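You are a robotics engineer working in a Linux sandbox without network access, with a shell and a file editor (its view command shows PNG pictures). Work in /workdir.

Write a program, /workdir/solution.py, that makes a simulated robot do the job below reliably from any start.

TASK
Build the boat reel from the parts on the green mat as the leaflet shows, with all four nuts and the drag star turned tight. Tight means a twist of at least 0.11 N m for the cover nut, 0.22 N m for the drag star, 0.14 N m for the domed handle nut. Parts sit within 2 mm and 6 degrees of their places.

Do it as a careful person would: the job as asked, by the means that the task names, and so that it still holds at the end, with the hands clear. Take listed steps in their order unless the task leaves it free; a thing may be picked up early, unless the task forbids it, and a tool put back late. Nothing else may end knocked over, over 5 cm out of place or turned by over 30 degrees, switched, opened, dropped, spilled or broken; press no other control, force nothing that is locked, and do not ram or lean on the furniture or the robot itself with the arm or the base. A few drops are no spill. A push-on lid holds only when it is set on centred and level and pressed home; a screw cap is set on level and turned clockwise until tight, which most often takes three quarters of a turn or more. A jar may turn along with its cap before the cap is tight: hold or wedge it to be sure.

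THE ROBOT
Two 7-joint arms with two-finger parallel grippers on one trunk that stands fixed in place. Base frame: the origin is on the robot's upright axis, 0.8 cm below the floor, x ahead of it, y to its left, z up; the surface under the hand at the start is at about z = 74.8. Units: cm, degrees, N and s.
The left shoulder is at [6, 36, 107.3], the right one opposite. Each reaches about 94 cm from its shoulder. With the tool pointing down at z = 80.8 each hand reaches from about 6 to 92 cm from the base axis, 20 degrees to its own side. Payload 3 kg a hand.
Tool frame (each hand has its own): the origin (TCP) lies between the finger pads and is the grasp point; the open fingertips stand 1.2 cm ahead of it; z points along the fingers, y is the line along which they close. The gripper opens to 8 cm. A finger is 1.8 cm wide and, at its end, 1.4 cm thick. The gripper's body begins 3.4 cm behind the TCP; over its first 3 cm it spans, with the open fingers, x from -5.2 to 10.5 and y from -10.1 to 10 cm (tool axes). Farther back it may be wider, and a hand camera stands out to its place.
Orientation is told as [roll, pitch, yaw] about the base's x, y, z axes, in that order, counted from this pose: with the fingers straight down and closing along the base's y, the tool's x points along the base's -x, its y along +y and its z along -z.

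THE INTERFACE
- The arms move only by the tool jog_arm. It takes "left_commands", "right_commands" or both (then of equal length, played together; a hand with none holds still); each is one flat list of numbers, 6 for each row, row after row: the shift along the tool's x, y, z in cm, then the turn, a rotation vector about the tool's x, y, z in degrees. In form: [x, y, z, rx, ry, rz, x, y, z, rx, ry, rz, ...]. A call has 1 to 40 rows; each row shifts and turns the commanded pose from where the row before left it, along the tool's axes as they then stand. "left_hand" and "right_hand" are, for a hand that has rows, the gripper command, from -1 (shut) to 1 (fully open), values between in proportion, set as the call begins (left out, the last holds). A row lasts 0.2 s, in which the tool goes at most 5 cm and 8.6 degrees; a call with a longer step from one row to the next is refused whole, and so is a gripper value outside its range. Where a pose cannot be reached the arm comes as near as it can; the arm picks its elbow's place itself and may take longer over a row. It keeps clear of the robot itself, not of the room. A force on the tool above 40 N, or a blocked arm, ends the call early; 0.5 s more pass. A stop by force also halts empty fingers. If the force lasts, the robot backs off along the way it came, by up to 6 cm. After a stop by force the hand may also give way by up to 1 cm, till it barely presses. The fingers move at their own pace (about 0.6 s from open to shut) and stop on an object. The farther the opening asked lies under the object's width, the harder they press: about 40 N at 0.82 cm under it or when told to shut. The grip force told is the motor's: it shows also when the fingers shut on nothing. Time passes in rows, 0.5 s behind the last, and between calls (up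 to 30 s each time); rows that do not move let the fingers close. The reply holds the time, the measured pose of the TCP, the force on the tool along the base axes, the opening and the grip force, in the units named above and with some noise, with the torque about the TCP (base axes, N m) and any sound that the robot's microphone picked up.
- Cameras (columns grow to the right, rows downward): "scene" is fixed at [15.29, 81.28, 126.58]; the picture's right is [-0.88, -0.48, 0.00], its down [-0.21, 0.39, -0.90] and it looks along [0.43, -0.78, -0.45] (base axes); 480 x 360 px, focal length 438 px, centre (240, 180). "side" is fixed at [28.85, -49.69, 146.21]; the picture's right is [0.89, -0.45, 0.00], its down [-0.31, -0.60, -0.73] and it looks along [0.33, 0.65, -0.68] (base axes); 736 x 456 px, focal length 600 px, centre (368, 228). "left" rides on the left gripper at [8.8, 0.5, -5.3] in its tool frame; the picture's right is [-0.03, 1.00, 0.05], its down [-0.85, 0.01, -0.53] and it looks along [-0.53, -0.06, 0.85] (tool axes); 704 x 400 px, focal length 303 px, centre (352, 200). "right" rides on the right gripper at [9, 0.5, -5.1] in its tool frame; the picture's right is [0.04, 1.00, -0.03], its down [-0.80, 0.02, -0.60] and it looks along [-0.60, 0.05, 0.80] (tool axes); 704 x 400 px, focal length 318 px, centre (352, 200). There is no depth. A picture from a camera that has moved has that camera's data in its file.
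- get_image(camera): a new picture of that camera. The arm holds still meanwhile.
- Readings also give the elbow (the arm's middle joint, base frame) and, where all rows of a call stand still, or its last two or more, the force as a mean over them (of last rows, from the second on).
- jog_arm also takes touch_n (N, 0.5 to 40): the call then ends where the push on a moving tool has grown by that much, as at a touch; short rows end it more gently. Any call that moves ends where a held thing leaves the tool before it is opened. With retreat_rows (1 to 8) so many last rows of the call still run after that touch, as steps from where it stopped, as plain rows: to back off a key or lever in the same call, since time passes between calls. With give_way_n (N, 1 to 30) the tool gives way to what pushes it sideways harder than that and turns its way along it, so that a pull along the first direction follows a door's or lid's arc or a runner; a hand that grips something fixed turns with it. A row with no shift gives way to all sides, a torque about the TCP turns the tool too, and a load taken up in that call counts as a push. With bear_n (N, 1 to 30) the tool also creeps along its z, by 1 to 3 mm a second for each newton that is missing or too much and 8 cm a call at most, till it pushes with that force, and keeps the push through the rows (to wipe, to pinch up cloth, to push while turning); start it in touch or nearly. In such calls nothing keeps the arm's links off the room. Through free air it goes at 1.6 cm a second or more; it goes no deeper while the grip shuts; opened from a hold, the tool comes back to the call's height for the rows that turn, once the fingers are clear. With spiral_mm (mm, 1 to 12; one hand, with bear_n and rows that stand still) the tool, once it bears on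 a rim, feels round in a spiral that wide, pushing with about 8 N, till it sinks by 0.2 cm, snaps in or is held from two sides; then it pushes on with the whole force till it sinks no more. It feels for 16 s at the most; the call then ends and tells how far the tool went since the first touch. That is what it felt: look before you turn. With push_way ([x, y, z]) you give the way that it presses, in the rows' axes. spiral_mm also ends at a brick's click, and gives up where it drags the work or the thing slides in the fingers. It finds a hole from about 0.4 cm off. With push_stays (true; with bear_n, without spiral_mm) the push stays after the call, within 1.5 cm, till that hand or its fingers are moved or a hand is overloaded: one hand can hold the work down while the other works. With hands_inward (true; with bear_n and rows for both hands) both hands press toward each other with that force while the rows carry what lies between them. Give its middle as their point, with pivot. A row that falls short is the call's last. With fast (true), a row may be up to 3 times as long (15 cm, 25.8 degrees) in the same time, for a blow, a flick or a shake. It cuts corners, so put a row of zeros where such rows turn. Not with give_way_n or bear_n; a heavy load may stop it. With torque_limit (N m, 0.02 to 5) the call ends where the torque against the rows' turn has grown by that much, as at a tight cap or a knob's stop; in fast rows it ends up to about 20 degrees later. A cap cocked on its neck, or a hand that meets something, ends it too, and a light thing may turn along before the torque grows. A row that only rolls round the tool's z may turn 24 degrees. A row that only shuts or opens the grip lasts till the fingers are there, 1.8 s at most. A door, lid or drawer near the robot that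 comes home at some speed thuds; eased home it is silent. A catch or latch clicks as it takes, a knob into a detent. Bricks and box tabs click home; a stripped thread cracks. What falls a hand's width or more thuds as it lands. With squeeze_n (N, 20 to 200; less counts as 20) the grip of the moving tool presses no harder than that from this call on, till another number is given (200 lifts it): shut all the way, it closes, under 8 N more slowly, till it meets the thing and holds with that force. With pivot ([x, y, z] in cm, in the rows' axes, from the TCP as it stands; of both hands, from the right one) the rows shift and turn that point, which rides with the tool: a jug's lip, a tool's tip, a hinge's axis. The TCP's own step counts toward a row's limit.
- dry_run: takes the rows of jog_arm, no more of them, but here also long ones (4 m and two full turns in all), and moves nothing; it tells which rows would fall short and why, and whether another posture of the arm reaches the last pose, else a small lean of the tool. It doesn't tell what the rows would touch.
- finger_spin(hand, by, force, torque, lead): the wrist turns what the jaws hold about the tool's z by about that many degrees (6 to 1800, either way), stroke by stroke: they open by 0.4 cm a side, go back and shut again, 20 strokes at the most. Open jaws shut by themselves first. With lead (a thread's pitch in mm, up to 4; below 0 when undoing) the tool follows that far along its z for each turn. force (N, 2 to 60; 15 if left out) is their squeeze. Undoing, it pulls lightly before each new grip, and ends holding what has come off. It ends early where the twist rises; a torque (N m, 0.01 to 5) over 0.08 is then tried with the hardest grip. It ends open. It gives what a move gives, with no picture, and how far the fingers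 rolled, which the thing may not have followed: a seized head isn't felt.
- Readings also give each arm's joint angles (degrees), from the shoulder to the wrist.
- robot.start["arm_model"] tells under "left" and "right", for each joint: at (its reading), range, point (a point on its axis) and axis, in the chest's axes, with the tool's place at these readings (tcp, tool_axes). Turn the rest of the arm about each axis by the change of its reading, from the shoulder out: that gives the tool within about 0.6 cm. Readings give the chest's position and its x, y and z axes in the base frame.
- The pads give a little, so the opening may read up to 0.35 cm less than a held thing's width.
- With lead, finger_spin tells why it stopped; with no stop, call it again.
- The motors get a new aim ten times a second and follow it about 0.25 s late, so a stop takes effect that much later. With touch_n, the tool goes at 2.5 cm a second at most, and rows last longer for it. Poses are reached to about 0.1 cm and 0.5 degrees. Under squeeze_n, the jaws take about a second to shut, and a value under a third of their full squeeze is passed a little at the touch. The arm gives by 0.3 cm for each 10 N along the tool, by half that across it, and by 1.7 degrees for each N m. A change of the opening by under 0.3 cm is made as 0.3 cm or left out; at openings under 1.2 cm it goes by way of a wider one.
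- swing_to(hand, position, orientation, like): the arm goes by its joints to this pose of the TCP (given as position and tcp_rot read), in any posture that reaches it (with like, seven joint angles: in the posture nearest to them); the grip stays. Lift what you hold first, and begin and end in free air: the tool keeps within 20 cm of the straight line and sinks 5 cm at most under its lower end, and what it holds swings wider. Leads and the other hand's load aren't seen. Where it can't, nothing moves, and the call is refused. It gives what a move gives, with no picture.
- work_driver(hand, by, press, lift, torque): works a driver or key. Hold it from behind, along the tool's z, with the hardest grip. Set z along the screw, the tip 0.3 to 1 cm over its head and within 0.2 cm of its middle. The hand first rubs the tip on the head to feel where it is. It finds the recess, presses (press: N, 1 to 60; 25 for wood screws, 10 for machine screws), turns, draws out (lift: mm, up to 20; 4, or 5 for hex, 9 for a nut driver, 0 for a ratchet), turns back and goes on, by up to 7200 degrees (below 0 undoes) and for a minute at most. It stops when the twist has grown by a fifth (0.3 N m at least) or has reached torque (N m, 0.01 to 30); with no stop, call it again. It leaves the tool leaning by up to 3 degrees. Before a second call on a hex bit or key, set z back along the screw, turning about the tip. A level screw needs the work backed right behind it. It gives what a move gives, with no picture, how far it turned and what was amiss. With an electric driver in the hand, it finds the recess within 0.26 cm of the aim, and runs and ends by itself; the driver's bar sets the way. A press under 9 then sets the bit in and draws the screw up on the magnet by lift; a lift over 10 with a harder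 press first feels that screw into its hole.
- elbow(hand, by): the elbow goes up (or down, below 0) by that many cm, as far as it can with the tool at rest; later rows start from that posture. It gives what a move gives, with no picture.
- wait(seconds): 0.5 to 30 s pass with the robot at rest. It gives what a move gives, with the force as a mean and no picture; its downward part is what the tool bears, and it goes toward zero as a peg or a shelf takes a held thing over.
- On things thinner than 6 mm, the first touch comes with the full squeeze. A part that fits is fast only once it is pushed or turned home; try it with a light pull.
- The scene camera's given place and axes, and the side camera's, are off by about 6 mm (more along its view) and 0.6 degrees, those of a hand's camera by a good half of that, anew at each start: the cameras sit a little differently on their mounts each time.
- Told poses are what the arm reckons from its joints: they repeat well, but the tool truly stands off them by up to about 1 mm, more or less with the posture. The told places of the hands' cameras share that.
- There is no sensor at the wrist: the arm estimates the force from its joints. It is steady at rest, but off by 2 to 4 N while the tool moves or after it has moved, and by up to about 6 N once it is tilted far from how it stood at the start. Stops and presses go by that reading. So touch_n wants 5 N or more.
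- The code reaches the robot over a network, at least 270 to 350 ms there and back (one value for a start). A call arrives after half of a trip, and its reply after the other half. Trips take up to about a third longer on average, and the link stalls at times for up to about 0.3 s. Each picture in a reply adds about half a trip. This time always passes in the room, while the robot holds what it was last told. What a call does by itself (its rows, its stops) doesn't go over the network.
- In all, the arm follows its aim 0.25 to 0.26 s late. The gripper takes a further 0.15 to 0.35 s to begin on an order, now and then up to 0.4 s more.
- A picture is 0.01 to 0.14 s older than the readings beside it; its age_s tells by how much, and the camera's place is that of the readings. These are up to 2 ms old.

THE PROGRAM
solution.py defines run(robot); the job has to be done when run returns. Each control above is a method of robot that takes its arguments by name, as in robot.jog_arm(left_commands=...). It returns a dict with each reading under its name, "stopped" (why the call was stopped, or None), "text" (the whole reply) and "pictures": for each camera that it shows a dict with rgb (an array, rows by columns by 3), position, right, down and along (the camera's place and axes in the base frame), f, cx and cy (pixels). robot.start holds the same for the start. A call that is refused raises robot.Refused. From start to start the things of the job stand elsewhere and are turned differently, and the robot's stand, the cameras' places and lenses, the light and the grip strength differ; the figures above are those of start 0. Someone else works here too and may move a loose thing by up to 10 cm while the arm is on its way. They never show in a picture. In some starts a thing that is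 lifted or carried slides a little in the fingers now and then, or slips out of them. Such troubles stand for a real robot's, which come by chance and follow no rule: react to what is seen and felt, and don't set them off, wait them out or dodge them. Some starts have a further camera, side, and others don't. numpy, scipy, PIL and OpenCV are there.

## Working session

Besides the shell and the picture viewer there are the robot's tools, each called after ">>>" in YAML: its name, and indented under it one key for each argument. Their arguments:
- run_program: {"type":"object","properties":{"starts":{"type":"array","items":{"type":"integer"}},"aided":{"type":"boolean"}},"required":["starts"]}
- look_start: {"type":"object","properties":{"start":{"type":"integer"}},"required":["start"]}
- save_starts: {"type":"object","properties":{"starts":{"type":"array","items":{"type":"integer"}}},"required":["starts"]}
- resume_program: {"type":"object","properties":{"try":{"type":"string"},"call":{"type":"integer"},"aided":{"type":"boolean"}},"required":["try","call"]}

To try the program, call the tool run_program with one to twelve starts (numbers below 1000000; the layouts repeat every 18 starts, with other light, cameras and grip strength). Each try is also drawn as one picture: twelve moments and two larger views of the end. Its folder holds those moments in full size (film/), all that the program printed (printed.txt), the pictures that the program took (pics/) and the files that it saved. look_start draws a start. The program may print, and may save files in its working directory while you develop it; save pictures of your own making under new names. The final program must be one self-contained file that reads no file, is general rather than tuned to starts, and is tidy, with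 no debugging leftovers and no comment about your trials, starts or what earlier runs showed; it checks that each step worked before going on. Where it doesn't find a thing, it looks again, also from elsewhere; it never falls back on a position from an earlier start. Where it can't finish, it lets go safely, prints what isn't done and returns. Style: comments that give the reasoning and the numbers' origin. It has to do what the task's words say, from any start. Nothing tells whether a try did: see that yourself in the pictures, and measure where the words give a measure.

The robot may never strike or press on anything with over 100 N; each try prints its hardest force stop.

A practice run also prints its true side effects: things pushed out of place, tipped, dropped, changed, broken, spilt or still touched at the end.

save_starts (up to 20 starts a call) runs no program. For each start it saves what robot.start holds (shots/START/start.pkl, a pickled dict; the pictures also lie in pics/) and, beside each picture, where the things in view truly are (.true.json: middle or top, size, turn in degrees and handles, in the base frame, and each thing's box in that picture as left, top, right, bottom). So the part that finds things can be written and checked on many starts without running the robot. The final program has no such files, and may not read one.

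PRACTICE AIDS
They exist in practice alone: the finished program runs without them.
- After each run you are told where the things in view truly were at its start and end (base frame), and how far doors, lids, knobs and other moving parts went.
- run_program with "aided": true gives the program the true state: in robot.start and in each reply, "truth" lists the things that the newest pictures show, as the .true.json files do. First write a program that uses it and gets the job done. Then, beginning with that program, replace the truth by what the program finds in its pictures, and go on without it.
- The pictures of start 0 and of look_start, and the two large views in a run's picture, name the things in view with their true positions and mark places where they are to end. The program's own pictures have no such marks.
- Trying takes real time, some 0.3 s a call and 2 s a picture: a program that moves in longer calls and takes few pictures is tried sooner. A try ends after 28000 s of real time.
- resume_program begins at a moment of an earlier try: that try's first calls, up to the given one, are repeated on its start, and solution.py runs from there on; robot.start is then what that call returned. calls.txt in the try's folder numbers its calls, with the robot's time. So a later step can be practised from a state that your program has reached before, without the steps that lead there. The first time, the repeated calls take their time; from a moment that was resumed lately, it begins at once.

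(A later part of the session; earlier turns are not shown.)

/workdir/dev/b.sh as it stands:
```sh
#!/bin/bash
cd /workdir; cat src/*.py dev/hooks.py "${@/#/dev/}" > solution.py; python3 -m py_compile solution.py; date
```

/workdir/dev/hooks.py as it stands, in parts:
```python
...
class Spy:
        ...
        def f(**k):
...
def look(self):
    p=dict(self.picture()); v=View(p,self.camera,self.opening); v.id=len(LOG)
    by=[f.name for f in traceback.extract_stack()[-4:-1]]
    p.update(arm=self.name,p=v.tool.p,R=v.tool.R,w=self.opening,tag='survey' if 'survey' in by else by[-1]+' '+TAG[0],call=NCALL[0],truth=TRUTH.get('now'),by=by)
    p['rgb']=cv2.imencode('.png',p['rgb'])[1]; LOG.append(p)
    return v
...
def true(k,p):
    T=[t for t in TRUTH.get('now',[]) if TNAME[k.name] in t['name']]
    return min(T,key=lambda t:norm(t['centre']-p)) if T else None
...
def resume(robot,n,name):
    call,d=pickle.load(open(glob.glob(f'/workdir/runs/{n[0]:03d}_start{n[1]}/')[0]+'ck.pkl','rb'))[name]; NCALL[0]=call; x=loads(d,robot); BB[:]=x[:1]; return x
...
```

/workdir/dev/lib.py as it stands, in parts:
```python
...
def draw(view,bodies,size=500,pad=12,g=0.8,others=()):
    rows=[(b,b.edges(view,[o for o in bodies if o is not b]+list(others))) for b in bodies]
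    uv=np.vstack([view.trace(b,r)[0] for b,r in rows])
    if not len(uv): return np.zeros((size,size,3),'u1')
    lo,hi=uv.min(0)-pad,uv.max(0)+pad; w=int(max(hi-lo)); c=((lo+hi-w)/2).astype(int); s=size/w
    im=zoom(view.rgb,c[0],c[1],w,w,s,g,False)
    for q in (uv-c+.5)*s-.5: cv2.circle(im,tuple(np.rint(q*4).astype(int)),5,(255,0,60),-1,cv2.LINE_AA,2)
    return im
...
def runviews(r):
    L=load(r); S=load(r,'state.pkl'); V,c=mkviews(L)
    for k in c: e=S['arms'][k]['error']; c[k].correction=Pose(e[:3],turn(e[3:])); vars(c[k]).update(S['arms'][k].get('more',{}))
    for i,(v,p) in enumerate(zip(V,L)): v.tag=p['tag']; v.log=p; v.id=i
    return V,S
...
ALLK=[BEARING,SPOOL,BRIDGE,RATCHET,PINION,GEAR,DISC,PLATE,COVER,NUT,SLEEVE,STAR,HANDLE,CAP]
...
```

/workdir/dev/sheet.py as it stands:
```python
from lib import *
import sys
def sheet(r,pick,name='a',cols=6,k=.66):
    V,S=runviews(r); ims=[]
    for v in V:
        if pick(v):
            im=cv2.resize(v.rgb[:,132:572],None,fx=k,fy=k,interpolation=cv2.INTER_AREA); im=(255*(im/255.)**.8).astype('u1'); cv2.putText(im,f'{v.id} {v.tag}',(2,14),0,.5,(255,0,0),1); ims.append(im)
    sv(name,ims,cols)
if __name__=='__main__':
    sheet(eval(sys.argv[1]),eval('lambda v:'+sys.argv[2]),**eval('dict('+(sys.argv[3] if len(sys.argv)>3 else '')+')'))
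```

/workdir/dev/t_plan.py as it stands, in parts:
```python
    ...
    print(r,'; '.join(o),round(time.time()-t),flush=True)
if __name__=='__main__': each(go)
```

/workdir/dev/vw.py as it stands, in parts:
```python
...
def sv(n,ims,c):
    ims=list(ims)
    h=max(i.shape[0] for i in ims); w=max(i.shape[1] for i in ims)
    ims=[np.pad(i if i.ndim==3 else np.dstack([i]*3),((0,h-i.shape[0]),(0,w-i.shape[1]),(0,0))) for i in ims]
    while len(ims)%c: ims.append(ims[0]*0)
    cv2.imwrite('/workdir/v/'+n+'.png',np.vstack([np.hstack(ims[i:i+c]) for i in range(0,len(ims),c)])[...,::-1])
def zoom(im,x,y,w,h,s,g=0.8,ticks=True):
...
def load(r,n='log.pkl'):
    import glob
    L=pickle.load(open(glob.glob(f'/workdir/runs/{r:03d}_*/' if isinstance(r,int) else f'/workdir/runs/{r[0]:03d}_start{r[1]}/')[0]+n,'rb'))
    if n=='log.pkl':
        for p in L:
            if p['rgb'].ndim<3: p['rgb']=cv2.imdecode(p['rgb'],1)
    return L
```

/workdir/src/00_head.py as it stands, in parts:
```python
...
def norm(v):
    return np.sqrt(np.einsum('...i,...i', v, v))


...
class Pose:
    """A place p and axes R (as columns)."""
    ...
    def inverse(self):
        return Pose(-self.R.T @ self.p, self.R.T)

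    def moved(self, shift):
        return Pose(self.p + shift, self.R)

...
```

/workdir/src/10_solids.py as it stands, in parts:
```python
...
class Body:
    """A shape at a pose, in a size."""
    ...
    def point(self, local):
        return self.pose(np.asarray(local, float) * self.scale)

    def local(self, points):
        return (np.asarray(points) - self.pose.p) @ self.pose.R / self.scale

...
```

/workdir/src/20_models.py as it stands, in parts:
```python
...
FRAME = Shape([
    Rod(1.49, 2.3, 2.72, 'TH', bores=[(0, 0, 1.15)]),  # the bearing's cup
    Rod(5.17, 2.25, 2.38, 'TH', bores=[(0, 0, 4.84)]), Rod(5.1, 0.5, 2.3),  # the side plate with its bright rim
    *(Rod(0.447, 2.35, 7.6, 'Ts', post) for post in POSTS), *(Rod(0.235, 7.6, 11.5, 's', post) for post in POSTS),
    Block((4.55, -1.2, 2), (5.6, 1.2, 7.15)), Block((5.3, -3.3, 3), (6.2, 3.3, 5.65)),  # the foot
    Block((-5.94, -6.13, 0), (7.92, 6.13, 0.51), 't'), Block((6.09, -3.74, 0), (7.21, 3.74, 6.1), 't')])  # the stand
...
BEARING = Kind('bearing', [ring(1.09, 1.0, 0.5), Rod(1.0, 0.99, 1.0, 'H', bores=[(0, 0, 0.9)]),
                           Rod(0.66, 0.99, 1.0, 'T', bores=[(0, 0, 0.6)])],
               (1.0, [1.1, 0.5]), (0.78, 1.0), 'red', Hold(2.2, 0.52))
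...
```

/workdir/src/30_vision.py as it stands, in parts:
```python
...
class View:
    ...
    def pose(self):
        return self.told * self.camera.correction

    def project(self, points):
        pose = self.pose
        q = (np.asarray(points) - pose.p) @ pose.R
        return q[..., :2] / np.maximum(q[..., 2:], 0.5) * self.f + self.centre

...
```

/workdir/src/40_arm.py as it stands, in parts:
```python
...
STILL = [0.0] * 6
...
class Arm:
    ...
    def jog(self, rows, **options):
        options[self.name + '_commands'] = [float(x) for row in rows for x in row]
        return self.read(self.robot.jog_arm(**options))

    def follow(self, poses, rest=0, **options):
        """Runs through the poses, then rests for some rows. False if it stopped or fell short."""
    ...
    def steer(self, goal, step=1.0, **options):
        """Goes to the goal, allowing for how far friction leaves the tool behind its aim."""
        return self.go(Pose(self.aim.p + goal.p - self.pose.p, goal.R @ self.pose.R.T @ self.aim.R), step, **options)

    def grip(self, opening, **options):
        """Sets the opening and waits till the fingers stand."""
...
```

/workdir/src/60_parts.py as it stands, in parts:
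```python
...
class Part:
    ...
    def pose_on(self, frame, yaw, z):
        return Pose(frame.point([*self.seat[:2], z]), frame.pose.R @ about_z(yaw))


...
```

>>> run_program:
  starts: [18,21]
  aided: true

```text
start 18: the program ran to its end; ended at 569 s after 260 calls; force stops 0; side effects: none; picture: runs/017_start18/film.png
truly, at the start (base frame, cm): red sealed bearing middle [80.1, 13.3, 75.3], turned 154.0 degrees; boat reel spool middle [66.8, 32.7, 78.5], turned -80.0 degrees; gear bridge middle [41.9, 32.4, 78.5], turned 74.0 degrees; pinion gear middle [47.6, 15.3, 75.6], turned 95.0 degrees; dark ratchet wheel middle [77.2, -10.2, 77.0], turned -80.0 degrees; brass drive gear middle [46.5, 20.3, 75.3], turned 69.0 degrees; carbon drag disc middle [69.3, -11.6, 76.9], turned -80.0 degrees; pressure plate middle [58.5, -4.1, 75.3], turned -13.0 degrees; gear cover middle [63.9, 43.8, 76.7], turned -6.0 degrees; white spacer sleeve middle [76.7, 19.1, 75.7], turned -49.0 degrees; twin grip handle middle [57.0, 28.3, 76.3], turned 164.0 degrees; cover nut middle [46.9, -5.4, 75.4], turned -128.0 degrees; cover nut middle [55.2, 2.7, 75.4], turned 72.0 degrees; cover nut middle [53.8, 20.4, 75.4], turned 71.0 degrees; drag star middle [46.3, 8.8, 75.3], turned 173.0 degrees; domed handle nut middle [52.2, -14.0, 75.6], turned -11.0 degrees
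truly, at the end (base frame, cm): red sealed bearing middle [63.7, 14.0, 77.7], turned 77.0 degrees; boat reel spool middle [63.7, 14.1, 81.1], turned -126.0 degrees; gear bridge middle [63.7, 14.1, 86.2], turned -79.0 degrees; pinion gear middle [63.7, 14.1, 83.8], turned -57.0 degrees; dark ratchet wheel middle [61.1, 13.6, 83.2], turned -5.0 degrees; brass drive gear middle [61.1, 13.6, 83.9], turned 38.0 degrees; carbon drag disc middle [61.1, 13.6, 84.5], turned 28.0 degrees; pressure plate middle [61.1, 13.6, 85.1], turned 34.0 degrees; gear cover middle [63.7, 14.1, 84.9], turned -80.0 degrees; white spacer sleeve middle [76.7, 19.1, 75.7], turned -49.0 degrees; twin grip handle middle [57.0, 28.3, 76.3], turned 164.0 degrees; cover nut middle [46.9, -5.4, 75.4], turned -128.0 degrees; cover nut middle [55.2, 2.7, 75.4], turned 72.0 degrees; cover nut middle [53.8, 20.4, 75.4], turned 71.0 degrees; drag star middle [46.3, 8.8, 75.3], turned 173.0 degrees; domed handle nut middle [52.2, -14.0, 75.6], turned -11.0 degrees

start 21: the program ran to its end; ended at 740 s after 343 calls; force stops 0; side effects: none; picture: runs/017_start21/film.png
truly, at the start (base frame, cm): red sealed bearing middle [58.9, 17.6, 73.6], turned 10.0 degrees; boat reel spool middle [54.8, 5.2, 76.6], turned 123.0 degrees; gear bridge middle [46.4, 19.9, 76.7], turned 51.0 degrees; pinion gear middle [59.4, 12.5, 73.8], turned -115.0 degrees; dark ratchet wheel middle [67.7, -29.0, 75.2], turned -88.0 degrees; brass drive gear middle [41.4, -19.1, 73.6], turned -164.0 degrees; carbon drag disc middle [60.0, -29.3, 75.1], turned -88.0 degrees; pressure plate middle [67.7, 7.3, 73.5], turned -116.0 degrees; gear cover middle [68.6, 17.0, 74.9], turned -106.0 degrees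; white spacer sleeve middle [52.4, -9.6, 73.9], turned -73.0 degrees; twin grip handle middle [45.4, -6.3, 74.5], turned -113.0 degrees; cover nut middle [47.5, -16.5, 73.7], turned -67.0 degrees; cover nut middle [51.5, -24.8, 73.7], turned -65.0 degrees; cover nut middle [51.5, -3.1, 73.7], turned 62.0 degrees; drag star middle [70.4, -10.2, 73.6], turned -68.0 degrees; domed handle nut middle [46.7, -26.4, 73.8], turned 10.0 degrees
truly, at the end (base frame, cm): red sealed bearing middle [61.9, -1.6, 75.9], turned 20.0 degrees; boat reel spool middle [61.9, -1.6, 79.2], turned -6.0 degrees; gear bridge middle [62.0, -1.6, 84.2], turned -96.0 degrees; pinion gear middle [61.9, -1.6, 81.8], turned 91.0 degrees; dark ratchet wheel middle [58.6, -3.1, 82.4], turned -173.0 degrees; brass drive gear middle [59.4, -1.3, 84.0], turned -117.0 degrees; carbon drag disc middle [59.4, -1.3, 84.6], turned 33.0 degrees; pressure plate middle [59.4, -1.3, 85.1], turned 161.0 degrees; gear cover middle [61.9, -1.6, 84.2], turned -96.0 degrees; white spacer sleeve middle [52.4, -9.6, 73.9], turned -73.0 degrees; twin grip handle middle [45.4, -6.3, 74.5], turned -113.0 degrees; cover nut middle [47.5, -16.5, 73.7], turned -67.0 degrees; cover nut middle [51.5, -24.8, 73.7], turned -65.0 degrees; cover nut middle [51.5, -3.1, 73.7], turned 62.0 degrees; drag star middle [70.4, -10.2, 73.6], turned -68.0 degrees; domed handle nut middle [46.7, -26.4, 73.8], turned 10.0 degrees
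```

```bash
cd /workdir; grep -v "^  \[\|found\| in [0-9]" runs/017_start18/dbg.txt | cut -c1-150 | sed 's/  */ /g'
```

```text
CHECKPOINT 0 50 73s
MOVE bearing ('left', 'cost 12.2 tilt 0 rake 0.0 yaw 302 stroke 0')
 sighted 20 bearing 0.87 [80.17 13.41 74.88] t0 err [0.07 0.11 0.08] t0
 sighted 21 bearing 0.81 [80.15 13.38 74.92] t0 err [0.05 0.08 0.12] t0
 sighted 22 bearing 0.81 [80.16 13.39 74.91] t0 err [0.06 0.09 0.11] t0
 gripped 23 bearing 0.81 w -0.16 load [-0.04 0. 0.05] err [0.08 0.05 0.11] t0
 held 24 bearing 0.83 [-0.01 -0. -0. ] t0 free [-0.09 -0. 0.03] [-0.25 -0.94 -0. ] err [0.07 0.05 0.1 ] t0
 held 25 bearing 0.33 [-0.01 -0.02 -0. ] t0 free [ 0.3 0.07 -0.2 ] [-1.08 -0.18 -0. ] err [ 0.04 -0.02 0.06] t0
 frame [ 0. -0.05 0.02] -0.00
 felt bearing (0, 0) [ 0.02 -0.01 2.56] release 2.35
 felt bearing press [ 0.04 -0.06 2.31] release 0.00
 placed 26 bearing [ 0.01 -0.07 0.02] ['0.72', '0.80'] err [0.05 0.15 0.11] t0
CHECKPOINT 1 75 117s
MOVE spool ('left', 'cost 0.6 tilt 0 rake 0.0 yaw 302 stroke 0')
 sighted 28 spool 0.85 [66.86 32.76 74.95] t0 err [0.06 0.06 0.15] t0
 sighted 29 spool 0.76 [66.85 32.76 74.93] t0 err [0.05 0.06 0.13] t0
 sighted 30 spool 0.78 [66.85 32.75 74.94] t0 err [0.05 0.05 0.14] t0
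 gripped 31 spool 0.81 w 0.03 load [0. 0.01 0.06] err [0.06 0.04 0.14] t0
 held 32 spool 0.75 [-0. -0. 0.] t0 free [ 0. 0.01 -0.02] [-0.09 -0.07 0. ] err [0.06 0.06 0.07] t0
 held 33 spool 0.77 [ 0. -0. -0.] t0 free [ 0.02 0. -0.01] [-0.05 0.11 0. ] err [ 0.05 -0. 0.09] t0
 frame [-0.01 -0.05 0.02] 0.07
 felt spool (0, 0) [ 0.05 -0.03 2.52] release 2.55
 placed 34 spool [ 0. -0.07 0.01] ['0.74', '0.79'] err [0.05 0.15 0.11] t0
CHECKPOINT 2 97 145s
MOVE bridge ('left', 'cost 1.5 tilt 6 rake 0.0 yaw 0 stroke 0')
 sighted 36 bridge 0.88 [41.92 32.36 74.88] t0 err [ 0.02 -0.04 0.08] t0
 sighted 37 bridge 0.89 [41.93 32.38 74.94] t0 err [ 0.03 -0.02 0.14] t0
 sighted 38 bridge 0.90 [41.93 32.37 74.93] t0 err [ 0.03 -0.03 0.13] t0
 gripped 39 bridge 0.93 w -0.02 load [-0.05 -0. 0.05] err [ 0.13 -0.04 0.13] t0
 held 40 bridge 0.92 [-0.01 -0.01 -0. ] t0 free [-0.01 -0.01 -0. ] [-0.02 0.11 -0.21] err [-0.01 0.05 0.18] t0
 held 41 bridge 0.88 [-0. -0. -0.] t0 free [-0. -0. 0.] [-0.02 0.12 -0.03] err [-0.1 0.04 0.14] t0
 frame [-0.07 -0.05 0.04] -0.29
 felt bridge (0, 0) [ 0.03 0.02 11.32] release 7.60
 felt bridge (0.06, 0) [ 0.06 -0.01 11.3 ] release 7.60
 felt bridge (-0.06, 0) [0.02 0.01 7.63] release 7.60
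 placed 42 bridge [-0.11 -0.02 0.07] ['0.81', '0.79'] err [0.05 0.05 0.07] t0
CHECKPOINT 3 123 186s
MOVE ratchet wheel ('right', 'cost 3.8 tilt 0 rake 0.0 yaw 12 stroke 0')
 sighted 44 ratchet wheel 0.95 [ 77.14 -10.26 76.9 ] t0 err [-0.06 -0.06 0.1 ] t0
 sighted 45 ratchet wheel 1.06 [ 77.14 -10.25 76.9 ] t0 err [-0.06 -0.05 0.1 ] t0
 sighted 46 ratchet wheel 1.09 [ 77.15 -10.24 76.91] t0 err [-0.05 -0.04 0.11] t0
 gripped 47 ratchet wheel 0.75 w -0.12 load [ 0.05 -0. -0.03] err [-0. -0.07 0.11] t0
 held 48 ratchet wheel 0.72 [-0. -0. -0.] t0 free [ 0. -0. -0.] [ 0.31 -0.14 0.26] err [0.05 0.01 0.02] t0
 held 49 ratchet wheel 0.76 [-0. -0. -0.] t0 free [ 0.04 -0. -0.02] [ 0.09 0.07 -0.06] err [ 0.05 -0.03 0.12] t0
 frame [ 0.08 -0.08 0.14] 0.28
 felt ratchet wheel (0, 0) [-0.01 -0.02 11.45] release 11.37
 placed 50 ratchet wheel [-0.19 -0.18 0.44] ['0.53', '0.71'] err [-0.07 0.12 -0.09] t0
CHECKPOINT 4 146 232s
MOVE pinion ('right', 'cost 5.2 tilt 0 rake 0.0 yaw 347 stroke 0')
 sighted 52 pinion 0.61 [47.51 15.33 74.9 ] t0 err [-0.09 0.03 0.1 ] t0
 sighted 53 pinion 0.47 [47.55 15.32 74.95] t0 err [-0.05 0.02 0.15] t0
 sighted 54 pinion 0.39 [47.55 15.33 74.95] t0 err [-0.05 0.03 0.15] t0
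 gripped 55 pinion 0.69 w -0.12 load [ 0.03 -0.01 0.07] err [-0.02 0.07 0.15] t0
 held 56 pinion 0.68 [ 0.01 -0. 0. ] t0 free [ 0.24 0.01 -0.14] [-0.08 -0.04 0. ] err [ 0. -0.05 0.06] t0
 held 57 pinion 0.44 [-0.01 0.03 -0. ] t0 free [ 0.2 0.01 -0.13] [ 0.1 -0.27 -0. ] err [ 0.04 -0.06 0.08] t0
 frame [ 0.07 -0.09 0.12] 0.15
 felt pinion (0, 0) [0.01 0.04 8.05] release 8.00
 placed 58 pinion [-0.09 0.05 0.09] ['0.01', '0.11'] err [-0.09 0.02 -0.09] t0
CHECKPOINT 5 169 275s
MOVE drive gear ('right', 'cost 3.4 tilt 6 rake 0.0 yaw 137 stroke 0')
 sighted 60 drive gear 0.61 [46.35 20.38 74.87] t0 err [-0.15 0.08 0.07] t0
 sighted 61 drive gear 0.39 [46.42 20.37 74.98] t0 err [-0.08 0.07 0.18] t0
 sighted 62 drive gear 0.41 [46.41 20.37 74.95] t0 err [-0.09 0.07 0.15] t0
 gripped 63 drive gear 0.38 w -0.10 load [-0. -0.01 0.02] err [-0.1 0.01 0.05] t0
 held 64 drive gear 0.34 [0. 0. 0.] t0 free [ 0.11 0.01 -0.07] [-0.56 0.41 -0.06] err [-0.01 0.04 0.05] t0
 held 65 drive gear 0.34 [-0. -0. -0.] t0 free [ 0.06 0. -0.04] [-0.28 0.18 -0.03] err [0.01 0.06 0.08] t0
 frame [ 0.03 -0. 0.1 ] 0.14
 felt drive gear (0, 0) [ 0.05 0.04 10.61] release 10.63
 placed 66 drive gear [0.07 0.03 0.15] ['0.33', '0.48'] err [-0.07 0.02 -0.09] t0
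CHECKPOINT 6 191 310s
MOVE drag disc ('right', 'cost 2.8 tilt 0 rake 0.0 yaw 37 stroke 0')
 sighted 68 drag disc 0.86 [ 69.25 -11.54 76.86] t0 err [-0.05 0.06 0.06] t0
 sighted 69 drag disc 0.80 [ 69.23 -11.5 76.94] t0 err [-0.07 0.1 0.14] t0
 sighted 70 drag disc 0.70 [ 69.27 -11.55 76.89] t0 err [-0.03 0.05 0.09] t0
 gripped 71 drag disc 0.58 w -0.15 load [-0.1 0.01 0.07] err [-0.06 -0.01 0.09] t0
 held 72 drag disc 0.62 [ 0.01 -0. -0. ] t0 free [ 0.05 -0.01 -0.02] [0.27 0.8 0. ] err [ 0.02 -0.01 0.04] t0
 held 73 drag disc 0.62 [ 0. -0.01 0. ] t0 free [ 0.1 -0.01 -0.05] [0.22 1.25 0. ] err [-0. -0.03 0.04] t0
 frame [ 0.02 -0.05 0.18] -0.16
 felt drag disc (0, 0) [-0. 0.02 11.28] release 11.28
 placed 74 drag disc [ 0.01 -0.03 0.11] ['0.85', '0.88'] err [-0.07 0.02 -0.08] t0
CHECKPOINT 7 214 356s
MOVE pressure plate ('right', 'cost 7.0 tilt 0 rake 0.0 yaw 177 stroke 0')
 sighted 76 pressure plate 0.82 [58.38 -3.97 74.87] t0 err [-0.12 0.13 -0.03] t0
 sighted 77 pressure plate 0.87 [58.36 -3.96 74.84] t0 err [-0.14 0.14 -0.06] t0
 sighted 78 pressure plate 0.77 [58.37 -3.97 74.86] t0 err [-0.13 0.13 -0.04] t0
 gripped 79 pressure plate 0.76 w -0.08 load [ 0.03 -0. 0.03] err [-0.1 0.06 0.06] t0
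 held 80 pressure plate 0.59 [ 0. -0. -0.] t0 free [ 0.11 0. -0.08] [ 0.12 0.64 -0. ] err [-0.18 0.06 0.05] t0
 held 81 pressure plate 0.64 [-0. -0. 0.] t0 free [ 0.1 -0.01 -0.07] [ 0.25 0.36 -0. ] err [-0.13 0.02 -0.05] t0
 frame [-0.01 0.01 0.08] -0.30
 felt pressure plate (0, 0) [ 0.04 0.01 10.6 ] release 10.62
 placed 82 pressure plate [0.08 0.01 0.21] ['0.77', '0.67'] err [-0.07 0.02 -0.08] t0
CHECKPOINT 8 236 399s
MOVE gear cover ('left', 'cost 2.9 tilt 0 rake 0.0 yaw 0 stroke 0')
 sighted 84 gear cover 0.86 [63.82 43.86 74.95] t0 err [-0.08 0.06 0.05] t0
 sighted 85 gear cover 0.85 [63.84 43.88 74.92] t0 err [-0.06 0.08 0.02] t0
 sighted 86 gear cover 0.78 [63.85 43.88 74.93] t0 err [-0.05 0.08 0.03] t0
 gripped 87 gear cover 0.79 w -0.05 load [ 0.05 0.01 -0.01] err [-0.03 0.09 0.03] t0
 held 88 gear cover 0.75 [-0.01 -0.01 0. ] t0 free [-0.04 -0.01 0.03] [ 0.1 -0.08 -0.1 ] err [0.05 0.08 0.11] t0
 held 89 gear cover 0.75 [-0. 0. -0.] t0 free [-0.02 -0.01 0.03] [ 0.13 -0.07 0.08] err [0. 0.11 0.1 ] t0
 frame [-0.02 0.02 0.03] -0.11
 felt gear cover (0, 0) [-0. -0.04 8.11] release 8.00
 placed 90 gear cover [-0.03 -0.02 0.12] ['0.73', '0.77'] err [ 0.05 0.05 -0.03] t0
CHECKPOINT 9 260 448s
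```

```bash
cd /workdir; sed -n '/MOVE ratchet/,/MOVE pinion/p' runs/017_start21/dbg.txt | grep -v "^  \[.*[0-9] $" | cut -c1-220 | sed 's/  */ /g' | grep -v TOUCH; grep "FAILED\|heard" runs/017_start*/dbg.txt | cut -c1-260
```

```text
MOVE ratchet wheel ('right', 'cost 2.9 tilt 6 rake 0.0 yaw 47 stroke 0')
 sighted 44 ratchet wheel 0.87 [ 67.73 -29.04 75.07] t0 err [ 0.03 -0.04 0.07] t0
 sighted 45 ratchet wheel 0.95 [ 67.71 -29.02 75.11] t0 err [ 0.01 -0.02 0.11] t0
 sighted 46 ratchet wheel 0.89 [ 67.71 -28.97 75.17] t0 err [0.01 0.03 0.17] t0
 gripped 47 ratchet wheel 0.70 w -0.17 load [ 0.07 -0.01 0.02] err [-0.03 0.01 0.17] t0
 held 48 ratchet wheel 0.61 [0.01 0. 0. ] t1 free [-0.09 0. 0.06] [-0.24 0.48 1.15] err [-0.05 -0.09 0.21] t1
 held 49 ratchet wheel 0.55 [-0. 0. -0.] t0 free [-0.03 0. 0.02] [-0.73 1.24 2.68] err [-0.01 -0.11 0.15] t0
 frame [ 0.03 -0.01 0.03] -0.02
 felt ratchet wheel (0, 0) [ 0.11 -0. 16.07] release 11.34
 felt ratchet wheel (0.06, 0) [ 0.05 -0.08 15.75] release 11.34
 felt ratchet wheel (-0.06, 0) [ 0.11 -0.06 14.05] release 11.34
 felt ratchet wheel (0.12, 0) [-0.11 -0.11 14.04] release 11.34
 felt ratchet wheel (-0.12, 0) [ 0.04 0.07 14.17] release 11.34
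 felt ratchet wheel (0.03, 0.06) [-0.04 0.08 14.17] release 11.34
 felt ratchet wheel (-0.03, -0.06) [ 0.06 0.02 14.14] release 11.34
 felt ratchet wheel (0.18, 0) [-0.06 -0.13 14.06] release 11.34
 felt ratchet wheel (-0.18, 0) [ 0.09 0.02 14.21] release 11.34
 [168] r {'bear_n': 8, 'spiral_mm': 4} [59.45, -1.68, 87.87] [0.4, 5.4, 38.3] F [-0.7, 0.2, -0.7] T [-0.09, 0.21, -0.02] w 1.05 38.6 the right tool went since the first touch: [-0.07, -0.38, -0.07] | stopped in row 5 (
 felt ratchet wheel spiral [ 0.05 -0.34 14.1 ] release 0.00
CHECKPOINT ratchet wheel in 168 316s
 placed 50 ratchet wheel [ 0.01 -0.03 -0.22] ['0.21', '0.15'] err [-1.04 1.33 0.46] t90
CHECKPOINT 4 173 321s
MOVE pinion ('right', 'cost 4.7 tilt 0 rake 0.0 yaw 2 stroke 0')
```

```bash
cd /workdir; sed -n '/held 48/,/felt ratchet wheel (0.12/p' runs/017_start21/dbg.txt | cut -c1-190 | sed 's/  */ /g'; grep "\[168\]" runs/017_start21/dbg.txt | cut -c190-; sed -n '/held 25/,/placed 26/p' runs/017_start18/dbg.txt | cut -c1-190 | sed 's/  */ /g'; sed -n '/held 41/,/placed 42/p' runs/017_start18/dbg.txt | cut -c1-190 | sed 's/  */ /g'; cd dev; python3 sheet.py "(17,21)" "v.id in (47,49,50,51)" "cols=4,k=.8"
```

```text
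 held 48 ratchet wheel 0.61 [0.01 0. 0. ] t1 free [-0.09 0. 0.06] [-0.24 0.48 1.15] err [-0.05 -0.09 0.21] t1
 [148] r {'touch_n': 8} [59.42, -1.29, 90.75] [0.2, 6.0, 39.2] F [-0.6, -0.2, -0.4] T [0.05, 0.03, -0.09] w 2.52 38.4 stopped in row 4 (right hand): TOUCH
 held 49 ratchet wheel 0.55 [-0. 0. -0.] t0 free [-0.03 0. 0.02] [-0.73 1.24 2.68] err [-0.01 -0.11 0.15] t0
 frame [ 0.03 -0.01 0.03] -0.02
 [150] r [59.49, -1.28, 89.75] [-0.2, 5.9, 38.3] F [-0.3, 0.0, 9.1] T [-0.18, 0.05, -0.05] w 1.15 38.2 
 [151] r {'touch_n': 6} [59.54, -1.34, 89.79] [-0.4, 6.1, 38.3] F [0.6, -0.8, 2.2] T [-0.19, 0.16, -0.07] w 1.13 38.2 stopped in row 4 (right hand): TOUCH
 felt ratchet wheel (0, 0) [ 0.11 -0. 16.07] release 11.34
 [152] r [59.38, -1.24, 89.67] [-0.1, 6.0, 37.9] F [-2.0, -0.1, 10.9] T [-0.18, 0.04, -0.03] w 1.15 38.4 
 [153] r {'touch_n': 6} [59.48, -1.41, 89.48] [0.0, 6.3, 37.8] F [2.8, -1.9, -2.0] T [-0.17, 0.08, -0.02] w 1.13 37.7 stopped in row 4 (right hand): TOUCH
 felt ratchet wheel (0.06, 0) [ 0.05 -0.08 15.75] release 11.34
 [154] r [59.47, -1.39, 89.23] [-0.1, 6.3, 37.8] F [2.5, -2.7, -0.8] T [-0.11, -0.07, 0.0] w 1.13 38.7 
 [155] r {'touch_n': 6} [59.53, -1.4, 87.82] [-0.2, 5.7, 37.6] F [1.4, -3.1, 2.2] T [-0.26, 0.02, 0.03] w 1.09 37.5 stopped in row 13 (right hand): TOUCH
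 felt ratchet wheel (-0.06, 0) [ 0.11 -0.06 14.05] release 11.34
 [156] r [59.3, -1.36, 87.95] [0.0, 6.4, 38.3] F [2.9, -2.6, -3.0] T [-0.22, -0.09, -0.15] w 1.11 38.3 
 [157] r {'touch_n': 6} [59.32, -1.43, 87.81] [0.2, 6.3, 38.3] F [2.7, -3.6, -0.4] T [-0.11, 0.0, -0.06] w 1.09 38.3 stopped in row 4 (right hand): TOUCH
 felt ratchet wheel (0.12, 0) [-0.11 -0.11 14.04] release 11.34
38, -0.07] | stopped in row 5 (right hand): it sank and bears again, or is held from two sides; the commanded pose is now the measured one
 held 25 bearing 0.33 [-0.01 -0.02 -0. ] t0 free [ 0.3 0.07 -0.2 ] [-1.08 -0.18 -0. ] err [ 0.04 -0.02 0.06] t0
 frame [ 0. -0.05 0.02] -0.00
 [68] l [63.74, 14.1, 80.03] [-0.3, -0.1, -46.3] F [0.7, -0.8, -1.4] T [-0.09, 0.16, 0.45] w 2.04 40.6 
 [69] l {'touch_n': 6} [63.75, 14.14, 79.31] [0.0, 0.5, -46.3] F [0.6, 1.0, -0.5] T [-0.39, 0.02, 0.18] w 2.04 39.4 stopped in row 8 (left hand): TOUCH
 felt bearing (0, 0) [ 0.02 -0.01 2.56] release 2.35
CHECKPOINT bearing in 69 111s
 [70] l {'touch_n': 22} [63.77, 14.1, 79.06] [0.1, 0.3, -46.3] F [-6.5, 3.2, 18.2] T [-0.34, -0.03, 0.17] w 2.04 40.2 
 felt bearing press [ 0.04 -0.06 2.31] release 0.00
 [71] l {'left_hand': -0.25} [63.78, 14.1, 79.06] [0.1, 0.3, -46.3] F [-0.5, 0.7, -0.4] T [-0.34, -0.1, 0.18] w 3.04 0.0 
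 [72] l [63.72, 14.22, 80.56] [0.1, 0.3, -46.3] F [-0.4, 0.5, -1.2] T [-0.5, 0.0, 0.05] w 3.04 0.1 
 [74] l [63.69, 14.18, 87.61] [0.1, 0.3, -46.3] F [0.5, -0.3, -0.4] T [-0.15, 0.19, 0.23] w 3.04 0.1 
 placed 26 bearing [ 0.01 -0.07 0.02] ['0.72', '0.80'] err [0.05 0.15 0.11] t0
 held 41 bridge 0.88 [-0. -0. -0.] t0 free [-0. -0. 0.] [-0.02 0.12 -0.03] err [-0.1 0.04 0.14] t0
 frame [-0.07 -0.05 0.04] -0.29
 [113] l [61.22, 13.63, 92.37] [-0.1, 6.1, 170.1] F [0.1, -0.5, -3.0] T [-0.26, -0.16, 0.49] w 0.92 39.6 
 [114] l {'touch_n': 6} [61.16, 13.63, 91.67] [-0.1, 6.1, 170.1] F [1.9, 0.8, -1.6] T [-0.23, 0.23, 0.23] w 0.92 40.3 stopped in row 8 (left hand): TOUCH
 felt bridge (0, 0) [ 0.03 0.02 11.32] release 7.60
 [115] l [61.23, 13.58, 91.92] [0.0, 6.4, 170.5] F [1.0, 0.4, -1.8] T [-0.27, 0.31, 0.05] w 0.92 40.0 
 [116] l {'touch_n': 6} [61.18, 13.61, 91.65] [0.0, 6.3, 170.4] F [-0.3, -0.4, -2.6] T [-0.2, 0.15, 0.23] w 0.92 39.7 stopped in row 5 (left hand): TOUCH
 felt bridge (0.06, 0) [ 0.06 -0.01 11.3 ] release 7.60
 [117] l [61.12, 13.61, 91.97] [0.1, 6.3, 170.0] F [-0.1, -1.0, -3.7] T [-0.19, 0.08, 0.03] w 0.92 40.1 
 [118] l {'touch_n': 6} [61.14, 13.62, 87.97] [0.0, 6.3, 170.4] F [0.5, 0.2, -1.6] T [-0.55, 0.1, 0.27] w 0.92 40.2 stopped in row 30 (left hand): TOUCH
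 felt bridge (-0.06, 0) [0.02 0.01 7.63] release 7.60
CHECKPOINT bridge in 118 182s
 [119] l {'left_hand': -0.56} [61.14, 13.62, 87.97] [0.0, 6.3, 170.4] F [0.6, 0.1, -2.1] T [-0.49, 0.12, 0.28] w 1.72 0.0 
 [120] l [61.1, 13.63, 90.48] [0.1, 6.4, 170.4] F [0.5, 0.3, -1.2] T [-0.27, 0.16, 0.05] w 1.72 0.1 
 [122] l [61.12, 13.61, 97.43] [0.0, 6.3, 170.4] F [0.1, 0.2, -0.2] T [-0.33, 0.08, 0.14] w 1.72 0.1 
 placed 42 bridge [-0.11 -0.02 0.07] ['0.81', '0.79'] err [0.05 0.05 0.07] t0
```

View /workdir/v/a.png

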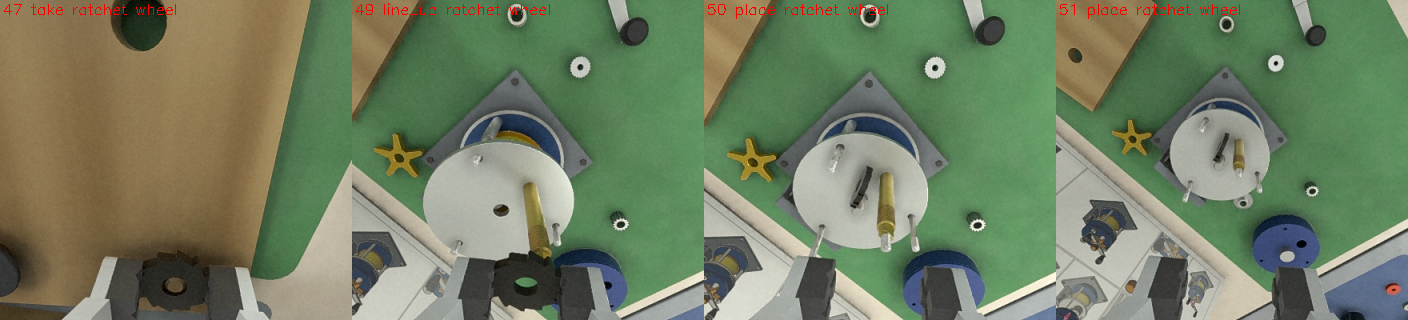

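```bash
cd /workdir; sed -n '/MOVE bridge/,/MOVE ratchet/p' runs/017_start21/dbg.txt | sed -n '/gripped/,$p'| sed 's/  */ /g;s/stopped in row/row/;s/(right hand)//;s/T \[[^]]*\]//' | cut -c1-250 
```

```text
 gripped 39 bridge 0.92 w -0.00 load [ 0.02 0.01 -0.03] err [ 0.03 -0.02 0.08] t0
 [106] r [48.4, 18.22, 80.75] [-0.1, 0.0, -158.5] F [-0.9, -0.4, -2.8]  w 0.92 37.3 
 [107] r [59.33, -1.39, 94.3] [-0.2, 0.1, 54.3] F [-0.8, 0.2, -2.7]  w 0.92 37.9 
 held 40 bridge 0.83 [ 0. -0. 0.] t0 free [-0. -0. 0.01] [-0.17 0.07 0.07] err [0.02 0. 0.18] t0
 [109] r {'touch_n': 8} [59.39, -1.29, 90.79] [0.0, -0.2, 54.3] F [-0.6, -0.6, -0.1]  w 0.92 38.2 
 held 41 bridge 0.82 [ 0. -0. -0.] t0 free [-0. 0. 0.01] [-0.21 0.06 -0.07] err [ 0.07 -0.01 0.14] t0
 frame [0.02 0.01 0.04] 0.02
 [111] r [59.43, -1.4, 89.96] [0.0, -0.2, 54.3] F [1.2, 1.2, -1.2]  w 0.92 37.7 
 [112] r {'touch_n': 6} [59.43, -1.4, 88.07] [0.0, -0.2, 54.3] F [0.4, -0.2, 0.3]  w 0.92 38.0 row 16 : TOUCH
 felt bridge (0, 0) [ 0.06 -0.03 10.04] release 7.60
 [113] r [59.35, -1.36, 88.29] [0.1, 0.3, 54.6] F [1.2, -0.3, -2.1]  w 0.92 38.0 
 [114] r {'touch_n': 6} [59.34, -1.34, 88.05] [-0.1, 0.2, 54.6] F [-0.5, -0.3, 0.8]  w 0.92 37.9 row 5 : TOUCH
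 felt bridge (0.06, 0) [-0.05 -0. 10.01] release 7.60
 [115] r [59.36, -1.36, 88.18] [0.0, 0.3, 54.6] F [0.5, 0.3, -2.5]  w 0.92 38.4 
 [116] r {'touch_n': 6} [59.41, -1.36, 88.04] [0.0, 0.2, 54.7] F [-0.8, -0.7, 0.3]  w 0.92 37.7 row 5 : TOUCH
 felt bridge (-0.06, 0) [ 0.02 -0.01 10. ] release 7.60
 [117] r [59.35, -1.43, 88.25] [0.2, -0.6, 54.3] F [2.0, 0.7, -2.3]  w 0.92 37.8 
 [118] r {'touch_n': 6} [59.32, -1.43, 88.03] [0.1, -0.7, 54.3] F [0.9, 0.6, 0.1]  w 0.92 37.5 row 5 : TOUCH
 felt bridge (0.12, 0) [-0.04 -0.03 10.01] release 7.60
 [119] r [59.4, -1.29, 88.23] [0.0, 0.4, 54.3] F [0.1, -0.2, -3.0]  w 0.92 38.2 
 [120] r {'touch_n': 6} [59.42, -1.31, 88.03] [-0.1, 0.3, 54.3] F [0.6, -1.0, -0.1]  w 0.92 37.7 row 5 : TOUCH
 felt bridge (-0.12, 0) [0.02 0.01 9.99] release 7.60
 [121] r [59.35, -1.33, 88.25] [-0.3, 0.0, 54.6] F [2.2, -2.3, -1.8]  w 0.92 38.6 
 [122] r {'touch_n': 6} [59.4, -1.32, 88.04] [-0.1, -0.1, 54.4] F [-0.6, 0.1, -0.4]  w 0.92 37.9 row 5 : TOUCH
 felt bridge (0.03, 0.06) [ 0.02 0.04 10.01] release 7.60
 [123] r [59.37, -1.34, 88.3] [0.0, -0.1, 54.4] F [-0.2, 0.0, -2.0]  w 0.92 37.8 
 [124] r {'touch_n': 6} [59.41, -1.34, 88.04] [-0.1, -0.1, 54.4] F [-0.6, -0.9, 0.4]  w 0.92 37.9 row 5 : TOUCH
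 felt bridge (-0.03, -0.06) [ 0.03 0.02 10.01] release 7.60
 [125] r [59.37, -1.46, 88.19] [0.4, -0.3, 54.6] F [5.1, 3.8, -4.4]  w 0.92 37.8 
 [126] r {'touch_n': 6} [59.31, -1.44, 88.06] [0.2, -0.5, 54.5] F [2.9, 1.0, -0.7]  w 0.92 38.4 row 5 : TOUCH
 felt bridge (0.18, 0) [-0.06 -0.04 10.03] release 7.60
 [127] r [59.42, -1.33, 88.31] [0.2, 0.6, 54.5] F [-0.4, 0.6, -2.1]  w 0.92 37.8 
 [128] r {'touch_n': 6} [59.43, -1.34, 88.03] [0.1, 0.6, 54.5] F [-0.8, -0.7, -0.4]  w 0.92 38.7 row 5 : TOUCH
 felt bridge (-0.18, 0) [ 0.01 -0.02 9.98] release 7.60
 [129] r {'bear_n': 8, 'spiral_mm': 4} [59.1, -1.48, 87.73] [-2.2, 0.0, 54.5] F [-0.4, -0.3, 10.9]  w 0.92 37.5 the right tool went since the first touch: [-0.35, -0.17, -0.31]
 felt bridge spiral [-0.11 -0.25 9.78] release 0.00
CHECKPOINT bridge in 129 234s
 [130] r {'right_hand': -0.57} [59.08, -1.49, 87.73] [-2.2, 0.1, 54.4] F [0.6, 0.1, 0.2]  w 1.72 0.1 
 [131] r [59.08, -1.67, 89.63] [-1.6, 0.3, 54.4] F [0.2, 0.3, -0.6]  w 1.72 0.0 
 [133] r [59.15, -1.56, 96.66] [-1.6, 0.3, 54.4] F [0.2, -0.1, -0.6]  w 1.72 0.1 
 placed 42 bridge [-0.16 -0.11 0.29] ['0.13', '0.15'] err [ 0.11 -0.42 -1.33] t8
CHECKPOINT 3 134 241s
MOVE ratchet wheel ('right', 'cost 2.9 tilt 6 rake 0.0 yaw 47 stroke 0')
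```

```bash
cd /workdir; cat > dev/d.sh <<'EOF'
#!/bin/bash
# d.sh run start from to [width]
sed -n "/$3/,/$4/{p;/$4/q}" /workdir/runs/$(printf %03d $1)_start$2/dbg.txt | sed 's/  */ /g;s/stopped in row/row/;s/(\(right\|left\) hand)//;s/T \[[^]]*\]//;s/; the commanded pose is now the measured one//;s/, /,/g' | cut -c1-${5:-170}
EOF
chmod +x dev/d.sh; dev/d.sh 17 21 "held 25" "placed 26"; dev/d.sh 17 21 "held 33" "placed 34"; cd dev; cat > show.py <<'EOF'
from lib import *
import sys
K={k.name:k for k in ALLK}
def crop(v,p,r,size=330):
    c=v.project(p); w=int(2*r*v.f/norm(v.pose.p-p)); im=zoom(v.rgb,int(c[0]-w/2),int(c[1]-w/2),w,w,size/w,.8,False); cv2.putText(im,str(v.id),(2,14),0,.5,(255,0,0),1); return im
def fits(v): return [Body(K[n].shape,Pose(p,R),s) for w,n,p,R,s in v.log.get('fit',[]) if w!='found']
def frame_of(S,v): f=S['arms'][v.log['arm']]['frame']; return Body(FRAME,Pose(*f[:2]),f[2])
if __name__=='__main__':
    V,S=runviews(eval(sys.argv[1])); ids=eval(sys.argv[2])
    if len(sys.argv)>3: a=eval(sys.argv[3]); sv('a',[crop(V[i],frame_of(S,V[i]).point(a[:3]),a[3]) for i in ids],4)
    else: sv('a',[draw(V[i],fits(V[i])[-1:],330) if fits(V[i]) else crop(V[i],V[i].tool.p,4) for i in ids],4)
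EOF
python3 show.py "(17,21)" "[28,30,34,35]" ; cp ../v/a.png ../v/b.png; python3 - <<'EOF'
from show import *
V,S=runviews((17,21))
for i in (26,34,35,36,40,41,42,43,49,50):
    print(i,[(t['name'][-6:],t['centre'],t['tilt'],t['foot_top_z']) for t in V[i].log['truth'] if any(n in t['name'] for n in('spool','bearing'))])
print([(t['name'][-6:],t['size']) for t in S['truth']],S['arms']['right']['frame'][::2])
F=frame_of(S,V[34])
sv('a',[draw(V[28],fits(V[28]),400),crop(V[30],fits(V[30])[0].point([0,0,6.5]),1.8,400),crop(V[34],F.point([0,0,9]),2.5,400)],3)
EOF
```

```text
 held 25 bearing 0.53 [-0. -0. 0.] t0 free [ 0.04 -0.01 -0.03] [-0.27 -0.35 0. ] err [-0.02 -0.02 0.08] t0
 frame [0.03 0. 0.05] 0.08
 [66] r [61.92,-1.6,78.09] [0.2,-0.1,52.1] F [0.4,2.0,1.0]  w 1.99 37.4 
 [67] r {'touch_n': 6} [61.94,-1.64,77.42] [0.2,-0.1,52.1] F [-0.8,0.2,1.6]  w 1.99 37.8 row 6 : TOUCH
 felt bearing (0,0) [ 0.01 -0. 2.59] release 2.35
CHECKPOINT bearing in 67 107s
 [68] r {'touch_n': 22} [61.94,-1.65,77.25] [0.2,-0.2,52.2] F [0.3,-0.4,2.5]  w 1.99 38.5 row 13 : TOUCH
 felt bearing press [ 0.01 -0.01 2.41] release 0.00
 [69] r {'right_hand': -0.26} [61.94,-1.65,77.25] [0.2,-0.2,52.2] F [0.1,-0.3,2.5]  w 3.0 0.1 
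 [70] r [61.92,-1.65,79.69] [0.2,-0.2,52.2] F [-0.2,0.9,-2.1]  w 3.0 0.1 
 [72] r [61.89,-1.64,86.71] [0.2,-0.2,52.2] F [0.0,0.1,-0.4]  w 3.0 0.1 
 placed 26 bearing [ 0.12 0.25 -0.32] ['0.37','0.83'] err [ 0.01 -0.02 -0.07] t4
 held 33 spool 0.79 [ 0. 0. -0.] t0 free [-0. 0.01 0.01] [-0.21 0.05 0. ] err [0.07 0. 0.02] t0
 frame [ 0.02 -0.01 0.02] 0.05
 [89] r [61.97,-1.59,83.29] [-0.1,-0.3,51.8] F [0.1,-0.6,-0.9]  w 0.9 37.8 
 [90] r {'touch_n': 6} [61.96,-1.61,82.35] [0.1,0.2,51.8] F [-0.8,-0.1,-0.7]  w 0.9 38.1 row 10 : TOUCH
 felt spool (0,0) [-0.03 -0.04 2.85] release 2.55
CHECKPOINT spool in 90 145s
 [91] r {'right_hand': -0.57} [61.98,-1.62,82.32] [0.1,0.2,51.8] F [-1.0,-0.1,0.9]  w 1.7 0.2 
 [92] r [61.99,-1.6,84.8] [0.0,0.2,51.8] F [0.6,-0.1,-0.8]  w 1.7 0.1 
 [94] r [61.96,-1.64,91.87] [0.0,0.2,51.8] F [-0.7,0.1,-1.8]  w 1.7 0.1 
 placed 34 spool [ 0.04 -0.09 0.2 ] ['0.63','0.63'] err [0.11 0.18 0.13] t4
26 [('earing', [61.9, -1.6, 76.1], 4, [75.5, 76.7]), (' spool', [54.8, 5.2, 76.6], 0, [73.1, 80.2])]
34 [('earing', [61.9, -1.6, 76.1], 4, [75.5, 76.7]), (' spool', [61.8, -1.8, 79.4], 4, [75.5, 83.2])]
35 [('earing', [61.9, -1.6, 76.1], 4, [75.5, 76.7]), (' spool', [61.8, -1.8, 79.4], 4, [75.5, 83.2])]
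36 [('earing', [61.9, -1.6, 76.1], 4, [75.5, 76.7]), (' spool', [61.8, -1.8, 79.4], 4, [75.5, 83.2])]
40 [('earing', [61.9, -1.6, 76.1], 4, [75.5, 76.7]), (' spool', [61.8, -1.8, 79.4], 4, [75.5, 83.2])]
41 [('earing', [61.9, -1.6, 76.1], 4, [75.5, 76.7]), (' spool', [61.8, -1.8, 79.4], 4, [75.5, 83.2])]
42 [('earing', [61.9, -1.6, 76.0], 4, [75.4, 76.5]), (' spool', [62.0, -1.8, 79.2], 4, [75.4, 83.1])]
43 [('earing', [61.9, -1.6, 76.0], 4, [75.4, 76.5]), (' spool', [62.0, -1.8, 79.2], 4, [75.4, 83.1])]
49 [('earing', [61.9, -1.6, 76.0], 4, [75.4, 76.5]), (' spool', [62.0, -1.8, 79.2], 4, [75.4, 83.1])]
50 [('earing', [61.9, -1.6, 75.9], 0, [75.4, 76.4]), (' spool', [61.9, -1.6, 79.2], 0, [75.6, 82.7])]
[('earing', [2.1, 2.1, 1.0]), (' spool', [6.9, 6.9, 7.1]), ('bridge', [10.0, 10.0, 7.2]), ('n gear', [1.5, 1.5, 1.5]), (' wheel', [2.7, 2.7, 0.4]), ('e gear', [3.5, 3.5, 1.0]), ('g disc', [3.1, 3.1, 0.2]), (' plate', [2.9, 2.9, 0.9]), (' cover', [10.0, 10.0, 3.7]), ('sleeve', [1.4, 1.4, 1.7]), ('handle', [10.8, 1.9, 2.9]), ('er nut', [1.6, 1.6, 1.2]), ('er nut', [1.6, 1.6, 1.2]), ('er nut', [1.6, 1.6, 1.2]), ('g star', [4.9, 5.1, 1.0]), ('le nut', [1.9, 1.9, 1.4])] (array([61.909, -1.624, 73.129]), np.float64(0.9790304686737128))
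```

View /workdir/v/a.png

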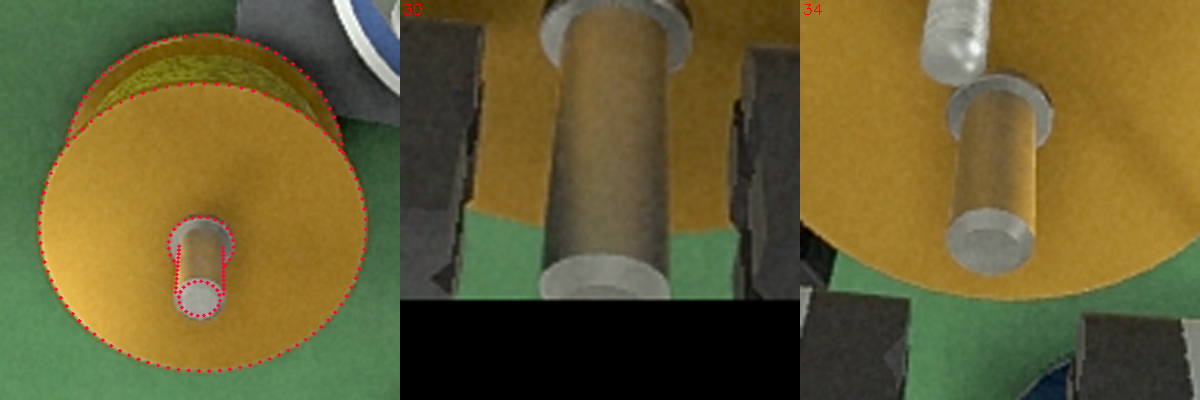

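```bash
cd /workdir; cat > dev/e10.py <<'EOF'
def run(robot):
    robot=Spy(robot)
    B,m,F=resume(robot,(17,21),'bearing in'); p=B.parts[0]; arm=m.arm
    def T(z,o): return (p.pose_on(F,m.yaw,z)*arm.load.pose.inverse()).moved(F.pose.R@(*o,0))
    def st(): arm.look(); t=true(BEARING,arm.pose.p); return F.local((arm.pose*arm.load.pose).p),t['foot_top_z'],t['tilt'],arm.force
    for o in [(0,0),(.05,0),(-.05,0),(0,.05),(0,-.05),(.1,0),(-.1,0),(0,.1),(0,-.1),(.2,0),(0,.2),(0,0)]:
        arm.follow([T(3.4,o),T(3.4,o),T(3.2,o),T(3.0,o)],rest=1)
        arm.steer(T(2.1,o),.1,touch_n=6,rest=1); print(o,*st())
    for n in (6,9,12,16,20,25):
        arm.jog([STILL]*10,bear_n=n); print(n,*st())
    arm.grip(3); print(*st())
EOF
dev/b.sh e10.py
```

```text
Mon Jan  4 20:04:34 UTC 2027
```

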